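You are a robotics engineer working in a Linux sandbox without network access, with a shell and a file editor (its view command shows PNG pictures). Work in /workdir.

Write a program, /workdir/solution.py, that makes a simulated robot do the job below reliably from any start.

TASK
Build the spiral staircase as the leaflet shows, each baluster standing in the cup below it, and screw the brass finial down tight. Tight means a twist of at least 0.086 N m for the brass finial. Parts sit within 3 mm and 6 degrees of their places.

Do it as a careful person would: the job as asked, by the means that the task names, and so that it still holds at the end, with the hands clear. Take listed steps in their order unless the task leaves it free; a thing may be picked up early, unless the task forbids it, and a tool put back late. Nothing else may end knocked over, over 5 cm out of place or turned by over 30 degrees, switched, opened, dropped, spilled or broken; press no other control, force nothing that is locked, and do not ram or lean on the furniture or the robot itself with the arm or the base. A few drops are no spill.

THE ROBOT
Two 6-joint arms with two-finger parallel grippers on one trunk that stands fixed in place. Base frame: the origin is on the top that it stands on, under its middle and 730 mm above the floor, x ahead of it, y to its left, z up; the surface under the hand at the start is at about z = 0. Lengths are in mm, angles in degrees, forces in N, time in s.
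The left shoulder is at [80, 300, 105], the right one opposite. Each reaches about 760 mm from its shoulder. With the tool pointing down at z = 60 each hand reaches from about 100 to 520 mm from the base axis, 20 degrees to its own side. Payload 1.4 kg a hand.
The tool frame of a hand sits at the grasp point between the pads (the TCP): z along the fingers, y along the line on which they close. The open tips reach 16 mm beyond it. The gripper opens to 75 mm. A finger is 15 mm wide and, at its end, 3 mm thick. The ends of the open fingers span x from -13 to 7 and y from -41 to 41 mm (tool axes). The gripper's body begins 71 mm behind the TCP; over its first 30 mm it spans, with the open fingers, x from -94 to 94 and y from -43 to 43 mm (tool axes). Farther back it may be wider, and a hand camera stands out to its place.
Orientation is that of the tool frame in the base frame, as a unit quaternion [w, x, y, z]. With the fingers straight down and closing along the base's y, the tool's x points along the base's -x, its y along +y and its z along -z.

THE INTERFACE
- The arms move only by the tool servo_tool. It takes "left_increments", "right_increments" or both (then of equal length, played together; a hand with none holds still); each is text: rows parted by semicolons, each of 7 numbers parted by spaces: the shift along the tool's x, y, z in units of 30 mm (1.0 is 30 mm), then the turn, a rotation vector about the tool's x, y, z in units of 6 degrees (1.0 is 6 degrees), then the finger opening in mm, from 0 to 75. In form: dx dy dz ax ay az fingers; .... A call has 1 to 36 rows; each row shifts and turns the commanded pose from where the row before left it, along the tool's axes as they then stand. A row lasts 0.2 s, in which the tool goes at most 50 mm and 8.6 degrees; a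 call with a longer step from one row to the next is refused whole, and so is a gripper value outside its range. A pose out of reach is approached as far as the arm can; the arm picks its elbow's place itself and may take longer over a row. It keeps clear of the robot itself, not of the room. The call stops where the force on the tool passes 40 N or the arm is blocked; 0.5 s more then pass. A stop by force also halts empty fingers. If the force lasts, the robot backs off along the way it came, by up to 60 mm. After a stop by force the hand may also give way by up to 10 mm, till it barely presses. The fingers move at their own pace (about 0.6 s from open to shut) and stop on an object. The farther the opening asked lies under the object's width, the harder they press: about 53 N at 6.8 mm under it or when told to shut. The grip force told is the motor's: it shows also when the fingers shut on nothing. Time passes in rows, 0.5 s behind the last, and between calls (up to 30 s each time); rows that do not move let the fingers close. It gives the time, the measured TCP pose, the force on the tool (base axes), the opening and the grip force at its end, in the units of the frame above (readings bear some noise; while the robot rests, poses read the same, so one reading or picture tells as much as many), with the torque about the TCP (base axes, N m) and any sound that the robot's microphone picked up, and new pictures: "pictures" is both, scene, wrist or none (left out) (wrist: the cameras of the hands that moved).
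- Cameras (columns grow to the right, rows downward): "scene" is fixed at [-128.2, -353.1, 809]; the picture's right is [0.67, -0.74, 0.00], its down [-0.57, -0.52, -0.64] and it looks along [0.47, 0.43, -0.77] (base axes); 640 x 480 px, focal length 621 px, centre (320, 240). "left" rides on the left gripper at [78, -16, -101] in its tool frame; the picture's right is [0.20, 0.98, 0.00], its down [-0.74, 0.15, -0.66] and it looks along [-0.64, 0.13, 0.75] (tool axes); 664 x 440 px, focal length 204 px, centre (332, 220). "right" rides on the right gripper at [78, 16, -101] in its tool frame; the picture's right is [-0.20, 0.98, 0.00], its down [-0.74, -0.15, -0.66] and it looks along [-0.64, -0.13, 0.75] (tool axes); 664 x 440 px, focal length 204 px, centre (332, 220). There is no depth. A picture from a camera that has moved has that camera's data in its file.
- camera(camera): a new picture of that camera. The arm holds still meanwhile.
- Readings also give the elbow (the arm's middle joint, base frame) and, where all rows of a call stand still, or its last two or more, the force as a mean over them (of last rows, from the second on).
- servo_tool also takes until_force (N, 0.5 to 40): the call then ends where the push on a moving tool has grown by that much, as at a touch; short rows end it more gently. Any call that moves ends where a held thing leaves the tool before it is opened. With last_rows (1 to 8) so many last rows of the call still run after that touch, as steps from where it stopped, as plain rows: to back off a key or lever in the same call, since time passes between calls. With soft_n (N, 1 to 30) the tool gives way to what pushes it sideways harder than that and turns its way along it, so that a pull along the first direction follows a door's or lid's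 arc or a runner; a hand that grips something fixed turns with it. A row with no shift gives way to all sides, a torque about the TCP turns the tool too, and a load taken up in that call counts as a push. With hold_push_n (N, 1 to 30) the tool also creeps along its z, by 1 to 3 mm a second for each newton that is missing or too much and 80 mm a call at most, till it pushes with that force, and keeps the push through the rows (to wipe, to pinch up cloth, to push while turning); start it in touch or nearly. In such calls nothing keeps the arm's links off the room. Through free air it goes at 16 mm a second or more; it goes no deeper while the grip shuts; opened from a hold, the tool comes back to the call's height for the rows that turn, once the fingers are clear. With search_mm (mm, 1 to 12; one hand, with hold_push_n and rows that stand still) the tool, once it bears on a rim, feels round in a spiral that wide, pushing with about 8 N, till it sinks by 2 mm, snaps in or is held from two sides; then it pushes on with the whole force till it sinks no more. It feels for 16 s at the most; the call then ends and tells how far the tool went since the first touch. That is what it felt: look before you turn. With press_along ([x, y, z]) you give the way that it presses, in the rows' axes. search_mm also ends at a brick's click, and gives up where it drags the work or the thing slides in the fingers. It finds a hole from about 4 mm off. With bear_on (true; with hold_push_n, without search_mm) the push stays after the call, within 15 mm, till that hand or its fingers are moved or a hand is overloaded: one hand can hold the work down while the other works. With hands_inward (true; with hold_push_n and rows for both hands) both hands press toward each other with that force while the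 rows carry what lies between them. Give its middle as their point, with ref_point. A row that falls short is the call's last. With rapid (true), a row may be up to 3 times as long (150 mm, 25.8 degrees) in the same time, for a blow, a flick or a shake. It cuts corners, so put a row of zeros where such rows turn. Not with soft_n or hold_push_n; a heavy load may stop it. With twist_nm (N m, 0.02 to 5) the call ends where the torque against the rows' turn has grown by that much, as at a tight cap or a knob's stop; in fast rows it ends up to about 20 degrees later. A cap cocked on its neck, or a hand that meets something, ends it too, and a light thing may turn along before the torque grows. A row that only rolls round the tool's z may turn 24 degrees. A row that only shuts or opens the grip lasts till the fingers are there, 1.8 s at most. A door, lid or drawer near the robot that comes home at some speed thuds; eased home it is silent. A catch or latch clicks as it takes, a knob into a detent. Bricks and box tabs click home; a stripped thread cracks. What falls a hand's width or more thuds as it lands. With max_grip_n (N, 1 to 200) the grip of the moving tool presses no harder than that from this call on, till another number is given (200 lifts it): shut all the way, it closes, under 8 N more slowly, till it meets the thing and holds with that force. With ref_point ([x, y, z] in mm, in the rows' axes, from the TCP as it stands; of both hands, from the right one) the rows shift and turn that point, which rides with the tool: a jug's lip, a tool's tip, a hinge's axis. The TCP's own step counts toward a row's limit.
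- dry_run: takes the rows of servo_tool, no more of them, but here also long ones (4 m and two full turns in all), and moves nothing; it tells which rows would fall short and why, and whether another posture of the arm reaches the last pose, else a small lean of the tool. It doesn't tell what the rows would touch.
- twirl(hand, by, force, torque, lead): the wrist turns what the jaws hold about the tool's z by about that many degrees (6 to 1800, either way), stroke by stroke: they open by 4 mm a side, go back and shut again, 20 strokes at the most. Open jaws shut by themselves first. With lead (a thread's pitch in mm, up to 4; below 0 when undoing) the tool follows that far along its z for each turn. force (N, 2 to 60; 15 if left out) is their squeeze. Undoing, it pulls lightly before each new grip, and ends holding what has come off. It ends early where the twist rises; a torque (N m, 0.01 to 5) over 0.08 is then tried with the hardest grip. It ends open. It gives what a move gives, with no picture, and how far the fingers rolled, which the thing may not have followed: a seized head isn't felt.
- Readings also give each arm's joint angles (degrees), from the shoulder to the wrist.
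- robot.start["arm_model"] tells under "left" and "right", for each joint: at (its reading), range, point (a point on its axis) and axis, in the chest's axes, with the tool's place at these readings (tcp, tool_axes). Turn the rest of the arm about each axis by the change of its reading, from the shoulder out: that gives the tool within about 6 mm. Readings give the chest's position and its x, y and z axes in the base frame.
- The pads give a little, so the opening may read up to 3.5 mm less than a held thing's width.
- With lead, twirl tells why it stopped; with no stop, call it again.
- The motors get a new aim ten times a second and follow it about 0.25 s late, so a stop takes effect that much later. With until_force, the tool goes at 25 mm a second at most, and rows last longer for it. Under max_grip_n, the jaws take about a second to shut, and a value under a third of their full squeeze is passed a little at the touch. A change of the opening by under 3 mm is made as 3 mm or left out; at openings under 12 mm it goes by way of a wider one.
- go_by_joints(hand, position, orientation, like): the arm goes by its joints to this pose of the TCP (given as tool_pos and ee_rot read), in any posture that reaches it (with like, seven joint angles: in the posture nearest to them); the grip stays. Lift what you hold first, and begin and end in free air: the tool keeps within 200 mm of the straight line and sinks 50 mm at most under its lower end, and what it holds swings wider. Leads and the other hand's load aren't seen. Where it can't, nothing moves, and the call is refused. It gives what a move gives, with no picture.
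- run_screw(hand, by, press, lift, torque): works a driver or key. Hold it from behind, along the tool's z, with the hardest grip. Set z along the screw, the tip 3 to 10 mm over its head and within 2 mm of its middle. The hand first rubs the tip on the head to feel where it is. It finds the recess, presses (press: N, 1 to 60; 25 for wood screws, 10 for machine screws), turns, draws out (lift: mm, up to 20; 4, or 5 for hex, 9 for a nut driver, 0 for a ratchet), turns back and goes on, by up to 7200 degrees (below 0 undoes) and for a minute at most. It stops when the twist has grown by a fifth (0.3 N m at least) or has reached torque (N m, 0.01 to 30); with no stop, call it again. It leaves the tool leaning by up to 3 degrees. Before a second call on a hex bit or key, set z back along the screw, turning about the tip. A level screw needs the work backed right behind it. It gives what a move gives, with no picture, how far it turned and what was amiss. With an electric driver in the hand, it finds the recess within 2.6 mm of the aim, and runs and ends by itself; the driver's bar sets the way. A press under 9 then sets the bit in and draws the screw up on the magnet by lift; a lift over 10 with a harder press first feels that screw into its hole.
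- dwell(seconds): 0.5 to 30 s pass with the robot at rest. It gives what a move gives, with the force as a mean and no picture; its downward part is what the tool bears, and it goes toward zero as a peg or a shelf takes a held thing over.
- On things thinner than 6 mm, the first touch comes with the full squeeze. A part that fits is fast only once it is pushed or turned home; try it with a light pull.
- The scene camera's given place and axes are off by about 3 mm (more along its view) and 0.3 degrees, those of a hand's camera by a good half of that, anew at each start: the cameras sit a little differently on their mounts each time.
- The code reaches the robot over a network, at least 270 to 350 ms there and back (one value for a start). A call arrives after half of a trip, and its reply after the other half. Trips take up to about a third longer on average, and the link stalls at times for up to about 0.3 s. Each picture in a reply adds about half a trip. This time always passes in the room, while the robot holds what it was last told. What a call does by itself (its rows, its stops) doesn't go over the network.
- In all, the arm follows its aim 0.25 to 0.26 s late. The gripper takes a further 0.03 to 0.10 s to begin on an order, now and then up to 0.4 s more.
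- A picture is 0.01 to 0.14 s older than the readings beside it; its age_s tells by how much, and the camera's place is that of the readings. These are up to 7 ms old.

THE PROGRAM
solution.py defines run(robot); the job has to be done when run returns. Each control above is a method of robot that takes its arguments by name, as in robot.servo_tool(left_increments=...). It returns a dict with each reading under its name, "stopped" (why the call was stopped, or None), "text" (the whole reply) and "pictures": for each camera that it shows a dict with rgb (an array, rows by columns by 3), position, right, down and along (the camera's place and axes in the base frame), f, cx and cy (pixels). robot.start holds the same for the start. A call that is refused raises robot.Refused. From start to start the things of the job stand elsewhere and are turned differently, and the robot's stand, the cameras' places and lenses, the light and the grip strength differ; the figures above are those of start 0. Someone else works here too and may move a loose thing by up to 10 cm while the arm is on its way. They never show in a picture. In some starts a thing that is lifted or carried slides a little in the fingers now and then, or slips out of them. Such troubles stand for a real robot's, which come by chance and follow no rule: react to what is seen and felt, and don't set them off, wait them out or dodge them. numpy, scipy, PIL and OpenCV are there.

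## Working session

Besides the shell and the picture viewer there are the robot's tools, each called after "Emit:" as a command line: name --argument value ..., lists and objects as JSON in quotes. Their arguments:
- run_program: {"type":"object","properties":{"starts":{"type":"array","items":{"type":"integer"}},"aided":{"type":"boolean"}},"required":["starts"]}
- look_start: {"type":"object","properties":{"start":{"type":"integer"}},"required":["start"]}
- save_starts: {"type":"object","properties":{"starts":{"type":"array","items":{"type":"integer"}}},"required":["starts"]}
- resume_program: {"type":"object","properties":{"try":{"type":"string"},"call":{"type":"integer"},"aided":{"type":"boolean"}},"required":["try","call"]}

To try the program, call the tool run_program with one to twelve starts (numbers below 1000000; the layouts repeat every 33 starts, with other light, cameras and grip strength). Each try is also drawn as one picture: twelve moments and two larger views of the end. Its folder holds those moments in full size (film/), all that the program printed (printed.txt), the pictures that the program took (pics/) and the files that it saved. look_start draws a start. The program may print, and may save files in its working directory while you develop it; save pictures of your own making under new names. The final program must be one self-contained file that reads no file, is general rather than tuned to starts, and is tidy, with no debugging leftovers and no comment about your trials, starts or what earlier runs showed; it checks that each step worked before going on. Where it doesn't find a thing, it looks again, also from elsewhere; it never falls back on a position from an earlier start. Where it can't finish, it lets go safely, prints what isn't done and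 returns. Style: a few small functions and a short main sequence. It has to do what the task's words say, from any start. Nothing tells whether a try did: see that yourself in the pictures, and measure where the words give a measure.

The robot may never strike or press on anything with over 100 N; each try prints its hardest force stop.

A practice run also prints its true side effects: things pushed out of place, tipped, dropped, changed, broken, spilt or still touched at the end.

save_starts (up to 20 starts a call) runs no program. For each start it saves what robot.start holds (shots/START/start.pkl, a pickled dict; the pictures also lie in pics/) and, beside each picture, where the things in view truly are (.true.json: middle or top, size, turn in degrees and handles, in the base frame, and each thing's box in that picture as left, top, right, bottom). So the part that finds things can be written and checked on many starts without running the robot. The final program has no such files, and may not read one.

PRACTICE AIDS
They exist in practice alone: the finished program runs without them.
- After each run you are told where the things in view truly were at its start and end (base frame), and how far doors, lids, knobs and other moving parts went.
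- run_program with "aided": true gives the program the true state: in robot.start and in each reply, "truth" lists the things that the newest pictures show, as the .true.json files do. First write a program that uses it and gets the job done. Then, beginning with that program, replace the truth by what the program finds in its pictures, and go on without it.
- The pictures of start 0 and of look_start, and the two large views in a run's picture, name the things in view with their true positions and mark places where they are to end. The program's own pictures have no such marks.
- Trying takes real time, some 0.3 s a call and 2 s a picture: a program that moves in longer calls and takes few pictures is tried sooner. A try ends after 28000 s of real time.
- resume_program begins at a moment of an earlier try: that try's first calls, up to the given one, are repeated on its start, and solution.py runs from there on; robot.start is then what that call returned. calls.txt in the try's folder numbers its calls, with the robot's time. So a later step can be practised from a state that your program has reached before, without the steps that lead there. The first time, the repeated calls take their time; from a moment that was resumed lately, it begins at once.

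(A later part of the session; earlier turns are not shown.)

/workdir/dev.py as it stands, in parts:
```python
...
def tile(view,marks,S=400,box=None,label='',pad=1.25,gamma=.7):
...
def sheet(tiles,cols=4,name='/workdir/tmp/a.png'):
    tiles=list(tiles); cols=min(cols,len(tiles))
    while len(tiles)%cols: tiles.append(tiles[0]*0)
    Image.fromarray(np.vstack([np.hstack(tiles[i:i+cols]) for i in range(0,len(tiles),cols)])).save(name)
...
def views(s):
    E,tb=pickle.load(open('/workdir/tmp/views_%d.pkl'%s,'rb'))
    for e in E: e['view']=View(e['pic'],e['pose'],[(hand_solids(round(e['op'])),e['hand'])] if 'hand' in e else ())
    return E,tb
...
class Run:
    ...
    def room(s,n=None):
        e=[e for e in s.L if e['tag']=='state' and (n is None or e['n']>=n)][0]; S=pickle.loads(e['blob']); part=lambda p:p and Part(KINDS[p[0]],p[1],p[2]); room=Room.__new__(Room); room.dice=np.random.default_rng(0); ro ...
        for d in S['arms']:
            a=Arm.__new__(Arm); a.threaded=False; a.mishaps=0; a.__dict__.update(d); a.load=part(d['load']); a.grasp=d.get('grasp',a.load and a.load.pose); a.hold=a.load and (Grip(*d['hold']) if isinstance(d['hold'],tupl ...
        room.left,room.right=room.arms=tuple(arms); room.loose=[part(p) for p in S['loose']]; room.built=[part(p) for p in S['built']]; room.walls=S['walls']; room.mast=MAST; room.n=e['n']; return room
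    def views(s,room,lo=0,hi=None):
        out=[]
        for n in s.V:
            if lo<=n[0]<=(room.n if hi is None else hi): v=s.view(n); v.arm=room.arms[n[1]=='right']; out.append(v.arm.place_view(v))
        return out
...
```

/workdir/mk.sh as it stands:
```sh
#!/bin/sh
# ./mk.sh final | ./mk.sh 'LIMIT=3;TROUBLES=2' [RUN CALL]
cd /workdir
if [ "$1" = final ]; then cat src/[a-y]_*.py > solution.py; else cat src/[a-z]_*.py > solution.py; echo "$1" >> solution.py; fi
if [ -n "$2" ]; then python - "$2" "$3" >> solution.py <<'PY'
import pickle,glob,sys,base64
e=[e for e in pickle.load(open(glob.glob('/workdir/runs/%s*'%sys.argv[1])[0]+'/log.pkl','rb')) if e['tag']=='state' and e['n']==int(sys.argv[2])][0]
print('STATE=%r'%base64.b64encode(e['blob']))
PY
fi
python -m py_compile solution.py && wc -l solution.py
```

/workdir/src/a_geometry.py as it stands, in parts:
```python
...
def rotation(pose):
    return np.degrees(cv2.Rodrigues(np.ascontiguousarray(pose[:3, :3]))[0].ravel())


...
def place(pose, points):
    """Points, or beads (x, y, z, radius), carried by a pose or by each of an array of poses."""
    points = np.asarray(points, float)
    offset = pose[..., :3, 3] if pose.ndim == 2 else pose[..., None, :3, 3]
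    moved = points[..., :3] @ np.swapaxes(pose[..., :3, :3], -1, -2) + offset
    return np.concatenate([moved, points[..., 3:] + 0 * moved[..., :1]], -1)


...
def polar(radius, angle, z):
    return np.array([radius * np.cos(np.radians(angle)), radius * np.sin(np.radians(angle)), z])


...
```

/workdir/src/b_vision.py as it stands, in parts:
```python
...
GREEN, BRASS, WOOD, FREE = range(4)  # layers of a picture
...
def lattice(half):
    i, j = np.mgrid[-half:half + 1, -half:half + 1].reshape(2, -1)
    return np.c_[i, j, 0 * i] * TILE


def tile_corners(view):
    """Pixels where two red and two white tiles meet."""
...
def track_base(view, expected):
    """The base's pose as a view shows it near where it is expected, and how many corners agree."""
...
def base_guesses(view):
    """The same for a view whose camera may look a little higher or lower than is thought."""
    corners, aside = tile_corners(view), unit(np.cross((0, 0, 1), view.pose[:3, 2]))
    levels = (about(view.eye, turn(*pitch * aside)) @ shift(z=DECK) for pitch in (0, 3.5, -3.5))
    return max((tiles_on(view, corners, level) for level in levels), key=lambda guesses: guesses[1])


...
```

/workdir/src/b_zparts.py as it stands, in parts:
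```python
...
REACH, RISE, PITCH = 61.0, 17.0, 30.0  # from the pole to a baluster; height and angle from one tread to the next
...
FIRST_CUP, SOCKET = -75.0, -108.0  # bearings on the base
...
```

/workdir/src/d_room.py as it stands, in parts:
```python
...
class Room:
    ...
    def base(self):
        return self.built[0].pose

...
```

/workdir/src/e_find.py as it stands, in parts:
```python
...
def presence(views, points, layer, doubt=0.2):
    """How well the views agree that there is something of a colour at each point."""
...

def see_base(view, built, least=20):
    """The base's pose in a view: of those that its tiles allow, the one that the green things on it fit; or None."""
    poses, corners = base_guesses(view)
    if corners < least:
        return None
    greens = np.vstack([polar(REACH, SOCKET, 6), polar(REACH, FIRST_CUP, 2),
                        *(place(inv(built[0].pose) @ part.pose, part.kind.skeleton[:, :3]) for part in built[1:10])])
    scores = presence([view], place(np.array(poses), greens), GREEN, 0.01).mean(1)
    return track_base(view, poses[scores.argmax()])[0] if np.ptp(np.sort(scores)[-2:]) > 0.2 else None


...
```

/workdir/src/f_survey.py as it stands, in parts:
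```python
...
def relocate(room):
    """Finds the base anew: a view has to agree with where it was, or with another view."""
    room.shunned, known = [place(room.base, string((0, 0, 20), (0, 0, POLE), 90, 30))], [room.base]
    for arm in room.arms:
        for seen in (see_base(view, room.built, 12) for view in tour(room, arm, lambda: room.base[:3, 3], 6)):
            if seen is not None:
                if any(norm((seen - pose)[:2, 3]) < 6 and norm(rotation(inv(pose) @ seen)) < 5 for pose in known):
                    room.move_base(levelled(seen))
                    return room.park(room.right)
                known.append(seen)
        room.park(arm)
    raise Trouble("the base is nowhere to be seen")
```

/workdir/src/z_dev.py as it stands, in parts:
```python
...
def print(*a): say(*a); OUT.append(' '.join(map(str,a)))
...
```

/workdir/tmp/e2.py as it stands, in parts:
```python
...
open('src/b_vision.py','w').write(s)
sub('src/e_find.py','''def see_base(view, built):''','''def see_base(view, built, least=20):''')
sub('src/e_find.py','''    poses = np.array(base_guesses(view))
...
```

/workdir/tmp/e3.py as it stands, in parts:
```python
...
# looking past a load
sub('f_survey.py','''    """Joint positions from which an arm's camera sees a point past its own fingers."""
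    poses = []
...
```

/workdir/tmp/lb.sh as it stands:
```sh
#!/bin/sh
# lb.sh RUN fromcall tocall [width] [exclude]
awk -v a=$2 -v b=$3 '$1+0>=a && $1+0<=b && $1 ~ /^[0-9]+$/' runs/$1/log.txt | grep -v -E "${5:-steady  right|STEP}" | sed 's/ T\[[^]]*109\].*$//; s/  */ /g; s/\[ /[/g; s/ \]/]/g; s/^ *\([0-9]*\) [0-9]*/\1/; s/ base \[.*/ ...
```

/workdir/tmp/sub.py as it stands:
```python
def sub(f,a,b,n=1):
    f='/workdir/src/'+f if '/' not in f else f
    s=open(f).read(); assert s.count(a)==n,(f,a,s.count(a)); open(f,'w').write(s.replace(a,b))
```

```bash
cd /workdir && ./mk.sh 'LIMIT=1;TROUBLES=6' 044_start35 107; grep -h "STACK inspect" runs/044_start*/log.txt | cut -c1-170; sh tmp/lb.sh 044_start54 575 800 130 | cut -c1-130 | head -75
```

```text
2136 solution.py
 908  2579    STACK inspect 0.0 [354.0, 216.0] -98.0 p48:-48/0 t51:0/0 t67:1/0 t84:2/0 t101:2/0 t118:3/0 t135:2/0 t152:2/0 l170:1/0 s178:-168/0 f223:170/0
1017  2969    STACK inspect 0.8 [399.0, 507.0] -89.0 p48:-174/0 t51:1/0 t68:1/0 t84:2/0 t101:2/0 t118:3/0 t135:2/0 t152:2/0 l169:1/0 s178:-46/0 f223:-117/0
1202  3468    STACK inspect 1.3 [395.0, 115.0] -91.0 p48:-122/0 t51:0/1 t67:1/1 t84:1/1 t101:2/1 t118:2/1 t135:2/0 t152:1/0 l169:0/0 s178:-148/0 f223:180/0
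 902  2668    STACK inspect -0.1 [376.0, 113.0] -98.0 p48:-17/0 t51:0/0 t67:1/0 t84:2/0 t101:2/0 t118:3/0 t135:2/0 t152:2/0 l169:1/0 s178:-173/0 f223:148/0
 898  2660    STACK inspect 1.0 [398.0, 125.0] -69.0 p48:-98/0 t51:0/0 t68:1/0 t84:1/0 t101:2/0 t118:3/0 t135:2/0 t152:1/0 l169:1/0 s178:-97/0 f223:127/0
 854  2504    STACK inspect 0.3 [389.0, 122.0] -90.0 p48:145/0 t51:0/0 t67:0/0 t84:1/0 t101:2/0 t118:2/0 t135:1/0 t152:1/0 l169:0/0 s178:-108/0 f223:98/0
1028  3014    STACK inspect -0.5 [408.0, 126.0] -82.0 p48:-118/0 t51:0/0 t67:1/0 t84:2/0 t101:2/0 t118:3/0 t135:2/0 t152:2/0 l169:1/0 s178:-170/0 f223:141/0
 922  2607    STACK inspect -0.0 [390.0, 129.0] -93.0 p48:-11/0 t51:0/1 t67:1/1 t84:1/1 t101:2/1 t118:2/1 t135:1/0 t152:1/0 l169:0/0 s178:-145/0 f223:132/0
1786  5107    STACK inspect 0.9 [392.0, 123.0] -103.0 p48:-22/0 t51:0/0 t67:1/0 t84:2/0 t101:3/0 t118:2/0 t135:2/0 t152:1/0 l169:1/0 s178:-156/0 f223:-10/0
 928  2709    STACK inspect 0.7 [354.0, 101.0] -90.0 p48:145/0 t51:0/0 t67:1/0 t84:2/0 t101:3/0 t118:2/0 t135:2/0 t152:1/0 l169:1/0 s178:171/0 f223:124/0
576 sight [1 0 140] a0 hand[-0 -1 0][-1 0 -1] w2 lag[0 -1 -1] Lt0.83 Lr0.83
580 sight [-0 -0 143] a0 hand[-0 -1 0][-1 0 -1] w2 lag[-1 0 3] Lt0.84 Lr0.79
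583 sight [-0 1 126] a-0 hand[-0 -1 0][-0 0 -1] w2 lag[-0 1 1] Lt0.79 Lr0.92
583 lower [395 122 82] ..
599 Trouble: the tread sticks on the pole.
599 steady left
602 sight [-0 0 125] a0 hand[-0 -1 0][-0 0 -1] w2 lag[0 1 0] Lt0.77 Lt0.00
602 lower [396 124 82] ..
611 lags 8 10 9 10 9 9 11 11 4 4 7 2 1 1 0 2 way [[125.0, 1], [7.0, 0]]
611 set_home 0.0
612 sight [-0 -0 7] a0 hand[-0 -3 0][-1 0 -0] w2 lag[-0 0 1] Lt0.85 Lt0.85
616 accept False [0 0 0] [-0 -1 1] tread [417 104 121] y-55 T[415 103 120] y-55 t2 Lt0.78 Lt0.77
616 relocate 
658 Trouble: the base is nowhere to be seen.
658 steady left
660 relocate 
669 take left tread@[395 124 84] 78/60 True
673 refit True tread [418 104 120] y-55 T[415 103 120] y-55 t2 lag[-0 -0 -1] Lt0.67
675 refit True tread [418 105 119] y-55 T[415 103 120] y-55 t2 lag[-0 0 -5] Lt0.73
677 refit True tread [418 106 120] y-55 T[415 103 120] y-55 t2 lag[0 1 0] Lt0.82
681 took hand[0 -1 2][-1 -0 -0] w2 Lt0.87
681 lower [392 121 82] [[7 1]
683 lags 2 way [[7.0, 2], [7.0, 0]]
683 set_home 0.0
684 sight [-0 -0 7] a-0 hand[0 -1 2][-2 0 -0] w2 lag[0 0 1] Lt0.78 Lt0.79
688 accept True [-0 -0 0] [0 2 -1] tread [417 102 119] y-57 T[415 101 118] y-56 t2 Lt0.80 Lt0.74
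688 take left tread@[430 -143 4] b-155/50 False
692 refit True tread [400 -137 42] y156 T[399 -136 42] y156 t0 lag[0 0 1] Lt0.81
694 refit True tread [400 -136 41] y156 T[399 -136 42] y156 t0 lag[1 1 -1] Lt0.81
696 refit True tread [399 -135 41] y156 T[399 -136 42] y156 t0 lag[0 2 0] Lt0.79
703 took hand[-1 2 1][0 0 -2] w2 Lt0.64
703 thread 135.0
709 sight [-1 -4 130] a130 hand[-1 6 0][0 -0 -6] w2 lag[0 -0 -0] Lt0.67 Lr0.95
713 sight [-0 0 126] a134 hand[-1 6 0][0 -0 -6] w2 lag[0 0 -0] Lt0.35 Lt0.37 Lt0.32 Lr0.91
715 sight [0 2 107] a136 hand[-0 6 0][0 -0 -5] w2 lag[1 0 1] Lt0.37 Lt0.33 Lt0.31 Lr0.94
715 lower [395 124 99] ..
726 lags 5 18 4 2 -0 -0 -0 -0 -1 way [[108.0, 135], [7.0, 135]]
726 set_home 135.0
727 Trouble: the tread has turned in the fingers.
727 steady left
730 sight [-0 -0 6] a131 hand[-1 -1 -1][-0 -0 0] w2 lag[-1 1 -0] Lt0.62 Lt0.65 Lt0.62 Lt1.00
730 lower [394 123 99] ..
733 lags 0 -0 way [[7.0, 132], [7.0, 120]]
733 set_home 120.0
734 sight [-0 -0 5] a117 hand[-3 -0 -3][1 -2 -2] w2 lag[1 1 1] Lt0.66 Lt0.52
738 accept False [0 0 1] [-4 0 121] tread [386 153 136] y94 T[384 152 135] y94 t2 Lt0.89 Lt0.49
738 relocate 
747 take left tread@[396 122 101] b-65/68 True
751 refit True tread [386 153 137] y94 T[384 152 135] y94 t2 lag[-1 1 -2] Lt0.80
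753 refit True tread [386 155 136] y94 T[384 152 135] y94 t2 lag[-0 1 -0] Lt0.85
756 refit True tread [386 155 137] y93 T[384 152 135] y94 t2 lag[1 0 1] Lt0.70
760 took hand[-0 2 -0][4 1 -0] w2 Lt0.83
760 lower [396 126 99] ..
774 lags 2 -1 -1 -2 -3 -2 1 1 4 6 4 5 6 way [[9.0, 120], [7.0, 0]]
774 set_home 0.0
775 sight [-0 0 10] a7 hand[-1 -2 0][7 2 7] w2 lag[0 1 2] Lt0.85 Lt0.78
777 sight [0 0 10] a2 hand[-1 -5 1][8 2 9] w2 lag[-0 1 0] Lt0.85 Lt0.66
777 Trouble: the left arm cannot reach a pose.
777 steady left
780 sight [0 0 10] a2 hand[-0 -0 0][-0 0 0] w2 lag[0 1 0] Lt0.85 Lt0.64
780 lower [392 121 99] [[7 3]
782 lags 1 way [[8.0, 3], [7.0, 3]]
782 set_home 3.0
783 sight [0 0 10] a2 hand[0 -0 0][-1 0 -0] w2 lag[-0 2 1] Lt0.79 Lt0.67
787 accept False [-0 -0 1] [4 4 6] tread [422 115 132] y-21 T[424 118 135] y-20 t3 Lt0.82 Lt0.89
787 relocate 
```

Emit:
resume_program --try "044_start35" --call 107 --aided true

```text
start 35: the program ran to its end; ended at 488 s after 59 calls; force stops 0; side effects: none; picture: runs/047_start35/film.png
truly, at the start (base frame, mm): tiled stair base middle [359.0, 420.0, 109.0], turned -83.0 degrees; stair tread middle [222.0, 257.0, 38.0], turned -122.0 degrees; stair tread middle [97.0, 486.0, 35.0], turned 105.0 degrees; stair tread middle [362.0, 268.0, 42.0], turned -90.0 degrees; stair tread middle [324.0, 153.0, 40.0], turned -90.0 degrees; stair tread middle [454.0, 268.0, 42.0], turned -90.0 degrees; stair tread middle [603.0, 175.0, 35.0], turned 31.0 degrees; stair tread middle [181.0, 683.0, 35.0], turned -69.0 degrees; stair landing middle [397.0, 666.0, 33.0], turned 122.0 degrees; pole sleeve middle [242.0, 420.0, 33.0], turned -90.0 degrees; newel post middle [242.0, 370.0, 39.0], turned -90.0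 degrees; brass finial middle [203.0, 581.0, 9.0], turned 21.0 degrees; door gable middle [435.0, -354.0, 74.0], turned 0.0 degrees; potting bench middle [312.0, -375.0, 22.0], turned -90.0 degrees; crested ridge middle [445.0, -190.0, 21.0], turned -90.0 degrees; cactus house footing middle [320.0, -190.0, 56.0], turned -90.0 degrees
truly, at the end (base frame, mm): tiled stair base middle [359.0, 420.0, 109.0], turned -83.0 degrees; stair tread middle [222.0, 257.0, 38.0], turned -122.0 degrees; stair tread middle [97.0, 486.0, 35.0], turned 105.0 degrees; stair tread middle [362.0, 268.0, 42.0], turned -90.0 degrees; stair tread middle [324.0, 153.0, 40.0], turned -90.0 degrees; stair tread middle [454.0, 268.0, 42.0], turned -90.0 degrees; stair tread middle [603.0, 175.0, 35.0], turned 31.0 degrees; stair tread middle [181.0, 683.0, 35.0], turned -69.0 degrees; stair landing middle [397.0, 666.0, 33.0], turned 122.0 degrees; pole sleeve middle [242.0, 420.0, 33.0], turned -90.0 degrees; newel post middle [300.0, 431.0, 48.0], turned 142.0 degrees; brass finial middle [203.0, 581.0, 9.0], turned 21.0 degrees; potting bench middle [312.0, -375.0, 22.0], turned -90.0 degrees; blue cactus planter middle [243.0, -331.0, 17.0], turned -87.0 degrees; door gable middle [435.0, -354.0, 74.0], turned 0.0 degrees; cactus house footing middle [320.0, -190.0, 56.0], turned -90.0 degrees
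built 1 real 112 troubles 1 ['Trouble: the newel post is not where it was.']
```

```bash
cd /workdir && cut -c1-160 runs/047_start35/log.txt; export OMP_NUM_THREADS=1; python - <<'EOF'
exec(open('dev.py').read())
R=Run('047_start35'); print([n for n in R.V][:6])
EOF
```

```text
 107   316 STEP 1 newel post cpu 1 mem 100
 107   316 take  left newel@[242. 370.   3.] ~0/40 False
 111   325    refit False newel [242.9 369.2  36.7] y8 T[242 370  39] y-90 t0 lag[-0.6  0.3 -0.8] Ln0.00
 111   325 Trouble: the newel post is not where it was.
 111   325 steady  left
 112   327 steady  right
 113   329 STEP 1 newel post cpu 1 mem 195
 113   329 relocate 
 117   347 search  newel post [243.  369.2  39.7]
 136   399    found; missing []
 136   399    found; missing []
 136   399 take  left newel@[244. 368.   4.] ~0/40 False
 140   410    refit True newel [241.5 368.2  39.5] y1 T[242 370  39] y-90 t0 lag[ 1.4 -0.  -0.1] Ln0.45 Ln0.22 Ln0.19 Ln0.88
 142   415    refit True newel [241.8 367.8  39.5] y2 T[242 370  39] y-90 t0 lag[-0.7 -0.4 -1.6] Ln0.92
 147   430    took hand[0.5 0.1 1.9][ 0.2 -0.6  0. ] w6.8 Ln0.91
 147   430 STEP 1 newel post cpu 11 mem 201
 147   430 thread   60.0
 152   449 touch_down   60.0
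 153   449    sight [-0.1 -1.5 20.1] a60.2 hand[-0.   0.1  1. ][ 0.4 -0.8  0.1] w6.8 lag[-0.4 -0.3 -0.4] Ln0.91 Lb0.83 base [360.7 418.8] T[359 420 109] y-83 t0
 156   460    sight [-17.3   1.3   1.6] a60.5 hand[-0.  0.  1.][ 0.2 -1.   0. ] w6.8 lag[0.8 0.4 6.3] Ln0.93 Lb0.78 base [360.6 418.3] T[359 420 109] y-83 t0
 159   469    sight [-1.   1.5 21.7] a60.1 hand[ 3.1  0.6 -0.3][-0.1 -2.8  0.2] w6.8 lag[ 1.   0.7 -0.2] Ln0.89 Lb0.78 base [360.6 418.3] T[359 420 109] y-83 t0
 161   473    sight [ 0.3  0.4 14.4] a59.9 hand[ 3.   0.4 -0.4][ 0.3 -2.2  0.1] w6.8 lag[ 0.3  0.5 -0.7] Ln0.97 Lb0.97 base [360.3 419.1] T[359 420 109] y-83 t0
 163   481    sight [-0.   0.  -0.4] a59.4 hand[ 1.   0.2 -1. ][ 0.5 -1.8 -0.6] w6.8 lag[1.7 0.2 1.4] Ln0.96 Lb1.00 base [360.3 419.8] T[359 420 109] y-83 t0
 166   488    accept True [-0.   0.   0.2] [ 0.6  0.7 58.4] newel [300.6 429.8  48.4] y-25 T[300 431  48] y142 t3 Ln1.00 Lb0.86
 166   488 STEP 2 tread cpu 12 mem 201
[(111, 'left'), (117, 'left'), (121, 'left'), (124, 'left'), (127, 'left'), (131, 'left')]
```

```bash
cd /workdir && export OMP_NUM_THREADS=1; cat > tmp/s60.py <<'EOF'
exec(open('dev.py').read())
for run,c,hi in (('044_start54',616,668),('044_start54',1478,1551)):
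    R=Run(run); room=R.room(c); V=R.views(room,c+1,hi); T=[]
    for v in V:
        poses,n=base_guesses(v); msg=''
        if n:
            greens = np.vstack([polar(REACH, SOCKET, 6), polar(REACH, FIRST_CUP, 2),*(place(inv(room.built[0].pose) @ part.pose, part.kind.skeleton[:, :3]) for part in room.built[1:10])])
            sc=presence([v], place(np.array(poses), greens), GREEN, 0.01).mean(1); p=track_base(v,poses[sc.argmax()])[0]; d=inv(room.base)@p
            msg='%s %s %s'%(np.sort(sc)[-2:],d[:3,3].round(0),rotation(d).round(0))
        print(v.n,'dist %.0f'%norm(v.eye-room.base[:3,3]),'corners',len(tile_corners(v)),n,len(poses),'track',track_base(v,room.base)[1],msg)
        T.append(tile(v,[(place(room.base,lattice(4)),None)],260,label=v.n[0],pad=1.5))
    if c==616: sheet(T[:15],5)
EOF
python tmp/s60.py | cut -c1-150
```

```text
(620, 'left') dist 320 corners 65 0 0 track 3 
(623, 'left') dist 389 corners 79 0 0 track 7 
(626, 'left') dist 374 corners 42 0 0 track 6 
(629, 'left') dist 359 corners 88 0 0 track 0 
(632, 'left') dist 381 corners 66 12 6 track 12 [0.44 0.51] [ 2.  1. -0.] [ 0.  2. -1.]
(635, 'left') dist 378 corners 74 0 0 track 0 
(640, 'right') dist 362 corners 104 0 0 track 4 
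(644, 'right') dist 341 corners 114 23 6 track 22 [0.31 0.49] [ 1. -3. -1.] [-0. -0. -1.]
(647, 'right') dist 431 corners 81 0 0 track 4 
(650, 'right') dist 379 corners 81 0 0 track 10 
(653, 'right') dist 344 corners 94 17 4 track 17 [0.38 0.58] [-0. -1.  1.] [ 0.  0. -1.]
(656, 'right') dist 454 corners 105 0 0 track 9 
(663, 'left') dist 346 corners 49 0 0 track 5 
(666, 'left') dist 336 corners 85 0 0 track 11 
(1481, 'left') dist 349 corners 66 0 0 track 8 
(1485, 'left') dist 381 corners 67 0 0 track 5 
(1488, 'left') dist 362 corners 19 0 0 track 0 
(1491, 'left') dist 382 corners 44 0 0 track 10 
(1494, 'left') dist 305 corners 75 13 8 track 10 [0.28 0.47] [ 2.  3. -6.] [ 2.  2. -1.]
(1497, 'left') dist 385 corners 75 0 0 track 0 
(1502, 'right') dist 348 corners 78 0 0 track 0 
(1505, 'right') dist 320 corners 97 0 0 track 10 
(1508, 'right') dist 334 corners 83 22 4 track 22 [0.26 0.4 ] [1. 2. 3.] [-0.  0. -0.]
(1511, 'right') dist 450 corners 65 0 0 track 10 
(1514, 'right') dist 391 corners 60 0 0 track 9 
(1517, 'right') dist 469 corners 125 0 0 track 9 
(1526, 'left') dist 366 corners 73 0 0 track 7 
(1529, 'left') dist 348 corners 88 0 0 track 8 
(1532, 'left') dist 330 corners 86 0 0 track 6 
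(1536, 'left') dist 312 corners 133 17 8 track 16 [0.25 0.43] [-0.  0. -3.] [-0. -0. -0.]
(1539, 'left') dist 361 corners 32 0 0 track 0 
(1542, 'left') dist 331 corners 36 0 0 track 0 
(1547, 'right') dist 386 corners 94 0 0 track 5 
(1550, 'right') dist 337 corners 90 21 4 track 21 [0.28 0.56] [1. 3. 3.] [0. 0. 0.]
```

View /workdir/tmp/a.png

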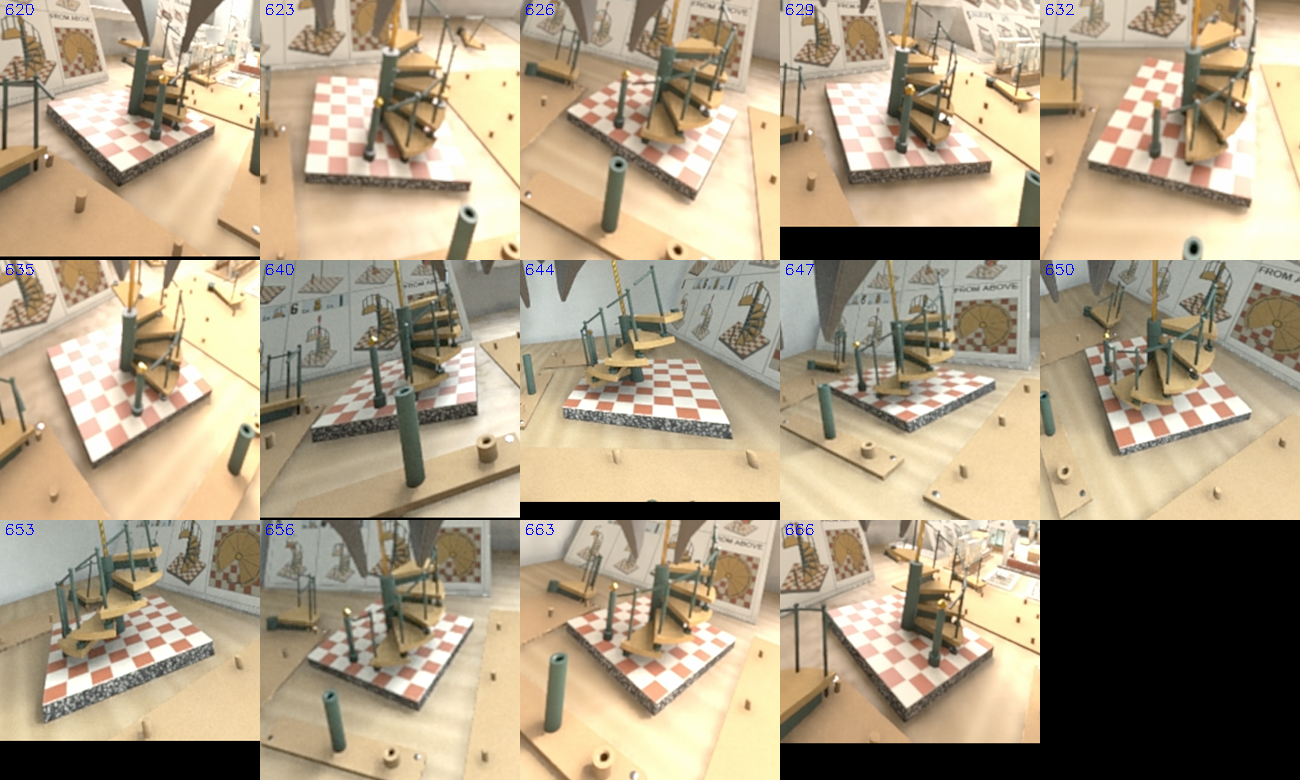

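```bash
cd /workdir && cat > tmp/e1.py <<'EOF'
exec(open('/workdir/tmp/sub.py').read())
sub('e_find.py','def see_base(view, built, least=20):','def see_base(view, built, least=20, lead=0.2):')
sub('e_find.py','if np.ptp(np.sort(scores)[-2:]) > 0.2 else None','if np.ptp(np.sort(scores)[-2:]) > lead else None')
sub('f_survey.py','see_base(view, room.built, 12)','see_base(view, room.built, 12, 0.1)')
EOF
python tmp/e1.py; cp -r src bak/src_047; awk 'length>120 {print FILENAME":"FNR": "$0}' src/[a-y]_*.py | sed 's#src/##'
```

```text
b_vision.py:174:         pose, agree = match_tiles(view, corners, pose, lattice(6), [(1.5, 4), (2.5, 2), (3.5, 1.5), (5, 1), (9, 1), (9, 0.5)])
b_vision.py:287:         best = moves[np.argsort(0.04 * ((moves / np.r_[[reach] * 3, doubt[3:]] / [1, 1, 1, 3, 3, 3]) ** 2).sum(1) - support)[:12]]
b_vision.py:343:         errors = [np.eye(4), *(moved(view.pose, by) @ inv(view.pose) for view, by in zip(views[1:], turns.reshape(-1, 6)))]
b_vision.py:345:         found = [((view.project(place(errors[views.index(view)] @ now[i], points)) - pixels) * normals).sum(1) + halo[colours]
b_vision.py:349:     return placed((least_squares(misses, 0 * spread, method="lm", max_nfev=12 * len(spread)).x * spread)[:6 * len(poses)])
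b_zparts.py:33:     Once the fingers have closed it counts as its `held` grip: a slanted one turns the part, a round part has no front."""
b_zparts.py:62:         self.at_rest, self.seated = [*solids, *holder], [*solids, *crown]  # with what shows close by before and after the job
b_zparts.py:79:               *grips((0, 0, 11), (*range(-30, 61, 15), *range(150, 241, 15)), (-20, 0, 20, 40, 56, 62), 17.7, back=9, cost=15)]
b_zparts.py:80: SPARE_GRIPS = [*grips((58.4, -12.4, 60), (-12, 168), range(-20, 61, 10), 28.4, cost=30),  # where it has fallen or lies in a corner
b_zparts.py:82:                  for grip in grips((REACH, 0, z), range(0, 360, 15), side * np.r_[38, 30:151:15], 3.5, back=10, cost=60))]
b_zparts.py:99: NEWEL = Kind("newel post", 68, [post((0, 0, 0), 3.45, 10, 57), post((0, 0, 0), 2.45, 0, 10), ball((0, 0, 63.3), 4.3, BRASS)],
b_zparts.py:105:                      *(Grip(turn(y=-90) @ grip.pose, 34, 40) for grip in grips((17, 0, 0), (90, -90), range(-20, 50, 15), 34, 7))])
b_zparts.py:126:         return 1 if self.kind.round else 1 + int(np.argmax([rest[2, :3] @ self.pose[2, :3] for rest in self.kind.rests[1:]]))
c_arm.py:65:             self.reply = self.robot.go_by_joints(hand=self.name, position=pose[:3, 3].tolist(), orientation=quaternion_of(pose))
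c_arm.py:159:         return np.array([bases[0], *(base @ shift(*by[:3]) @ turn(*by[3:]) for base, by in zip(bases[1:], x[17:].reshape(-1, 6)))])
d_room.py:98:         """For each joint position, the gaps to all sorts of obstacles. load: a part with its pose in the tool's frame."""
d_room.py:102:         others = np.vstack([others, place(other_pose, HAND_BEADS), *([place(other_pose, other.load.beads())] if other.load else [])])
d_room.py:113:                 *(np.minimum(bead_gaps(moving, group), hand_gaps(group, poses, opening)) for group in (things, *self.shunned)),
d_room.py:138:                            for radius in (170, 250, 340, 430) for z, lean in ((160, 10), (240, 30), (320, 45), (270, 70))])
d_room.py:140:             poses = [shift(*self.dice.normal(0, 0.4 * far, 3)) @ backed(arm.frames(end)[-1], far) for far in np.linspace(15, 90, extra)]
d_room.py:158:                 return arm.settle([row for start, end in zip(route, route[1:]) for row in (*arm.swing(start, end), end)])
d_room.py:163:         places = arm.solve([tool(arm.root + polar(180, arm.side * azimuth, 250), arm.side * azimuth, 35) for azimuth in (20, 0, -20)])
e_find.py:31:         foot = min(steepest(xs, woodiness(views, xs, y + np.arange(side, side + 100, 5)).mean(1)) for side in (-80, 60)) - 5
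e_find.py:74:     gaps = bead_gaps(np.pad(points.reshape(-1, 1, 3), ((0, 0), (0, 0), (0, 1))), np.vstack([part.beads() for part in room.parts]))
e_find.py:110:     fits = [(view, *trace(view, kind.at_rest, pose, [3] * 6, 6, others)) for view in np.take(views, np.argsort(clear)[:-6:-1])]
e_find.py:124:         rests = kind.rests if fallen else kind.rests[:1] if standing else kind.rests[1:] if kind is FINIAL else kind.rests[:2]
e_find.py:129:         fits = [(*verify(views, kind, pose), score) for guess, score in guesses if score > (0.65 if kind is FINIAL else 0.2)
f_survey.py:10:     for heading, lean, across, below, distance in room.dice.uniform([-70, 0, -wide, 8, near], [70, 75, wide, wide - 3, far], (900, 5)):
f_survey.py:11:         hand, ray = tool((0, 0, 0), bearing(target - arm.root) + heading, lean), (turn(x=across) @ turn(y=-below))[:3, 2]
f_survey.py:114:     guesses = [match(room, views, kind, place(seat, (0, 0, height)), kind.rests[:1]) for height in np.arange(0, entry, 5)]
f_survey.py:123:     """Looks for a missing part: on the pole, round where it last was, then all over the table. A doubtful find comes last."""
g_plan.py:15:     return np.where(comfort > margin, (np.maximum(14 - comfort, 0) / 2.5) ** 2 + 10 * np.maximum(3 - comfort, 0), np.inf)
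g_plan.py:31:         coming = room.comfort(arm, [backed(tools, d) for d in np.linspace(0, STANDOFF, 4)], opening=opening, parts=others)
g_plan.py:51:         whim = 8 * room.left.mishaps * (1 + np.cos(TURNS / 20 + room.dice.uniform(0, 7)))  # after trouble, from another side
g_plan.py:52:         self.remaining = whim if kind.round else np.where(TURNS, np.inf, 0)  # the cost of seating a part that rests at a turn
g_plan.py:87:         """The cost and the steps of the best way to just over the seat: from a pose on the pole, or from over the entry."""
g_plan.py:88:         endings = self.remaining + (self.release[:, self.grips.index(grip)] if grip in self.grips else self.releasing([grip])[:, 0])
g_plan.py:128:                         if cost < np.inf and grip.cost == grip.held.cost else np.inf for grip, cost in zip(self.kind.grips, costs[0])]
g_plan.py:138:         """The arm, part, grip and new resting pose of the best way to put a part within the left hand's means, or None."""
g_plan.py:142:             choices = self.kind.grips + SPARE_GRIPS * (fallen or (self.room.margin < MARGINS[0] and not self.kind.round))
g_plan.py:145:             options += [(*self.best_place(arm, [choices[i] for i in best], costs[best], others, side * fallen), arm, part)
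g_plan.py:151:         """The cost, grip and pose for laying a part down, if need be a little tilted. A fallen one is turned onto the given side."""
g_plan.py:163:                 costs += self.taking(poses, others, 300 + 200 * side).min(1, initial=400 + 200 * side if side else USELESS)[:, None]
h_work.py:27:     """Fits the held part's outline, also where the part has slid or turned in the fingers. A hidden one gives no edges."""
h_work.py:29:         fits = [trace(view, kind.solids, arm.pose() @ motion @ arm.load.pose, [2, 2, 2, 3, 3, 3], 8, others) for motion in motions]
h_work.py:39:             arm.load.pose = arm.grasp = inv(arm.pose()) @ (across(view, arm.pose() @ arm.load.pose, moved[0]) if kind.round else moved[0])
h_work.py:52:     """Corrects the pose of a loose part by a look from the hand, only a little if that is close. Tells whether it is there."""
h_work.py:54:     doubt = [3, 3, 0.2, 0.3, 0.3, 3] if part.lying() else [3, 3, 1.5, *([0.3, 0.3, 1] if close and room.over_base(part) else [2, 2, 3])]
h_work.py:55:     fits = [trace(view, part.kind.at_rest, guess, doubt, 5 if close else 13, others) for guess in either_way(part.kind, part.pose)]
h_work.py:158:     """Corrects a part's pose by a look from the left hand. Gives the view, its edges, and pose and edges of a part below it."""
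h_work.py:162:     pose, share, edges = trace_load(left, view, behind) if left.load else trace(view, part.kind.solids, part.pose, [2] * 6, 8, behind)
h_work.py:194:     sightings = [(view, index, found) for index, found in enumerate((tiles, mark_edges, edges)[:2 + threaded]) if found is not None]
h_work.py:197:         doubts = [[2, 2, 1, 0.3, 0.3, 2], [0.1, 0.1, 0.1, 0.2, 0.2, 0.1 if below.kind is BASE else 2], [0.3, 0.3, 3, 2, 2, 3]]
h_work.py:292:                 @ over(left, seat @ shift(*offset * min(height / max(way[0, 0], 25), 1)), height, angle) for height, angle in stretch]
h_work.py:294:     for tries, lean in enumerate([(0, 0.7), (0, 1.6), (1.2, 1.2), (-1.2, 1.2), (0, 2.5), (2, 0.5), (-2, 0.5), (0, -0.5)]):
h_work.py:379:         elif room.margin <= MARGINS[min(room.restaged, 3)] and plan.possible() and not (begun and plan.threaded(begun[0].pose)):
h_work.py:417:             _, share, edges = trace(view, part.kind.solids, pose, [4, 4, 3, 0.1, 0.1, 1], 12, hiders(without(room.built, part), pose))
h_work.py:422:     top, below = fuse(sightings, [finial.pose @ shift(z=3), sleeve.pose], [[5, 5, 3, 0.1, 0.1, 1]] * 2, [0.5, 0.5, 0.5, 0.1, 0.1, 0.1])
h_work.py:488:         if share and (share < part.kind.share or max(off, abs(height)) > 5 or (abs(turned) > 9 and not part.kind.round)):
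```

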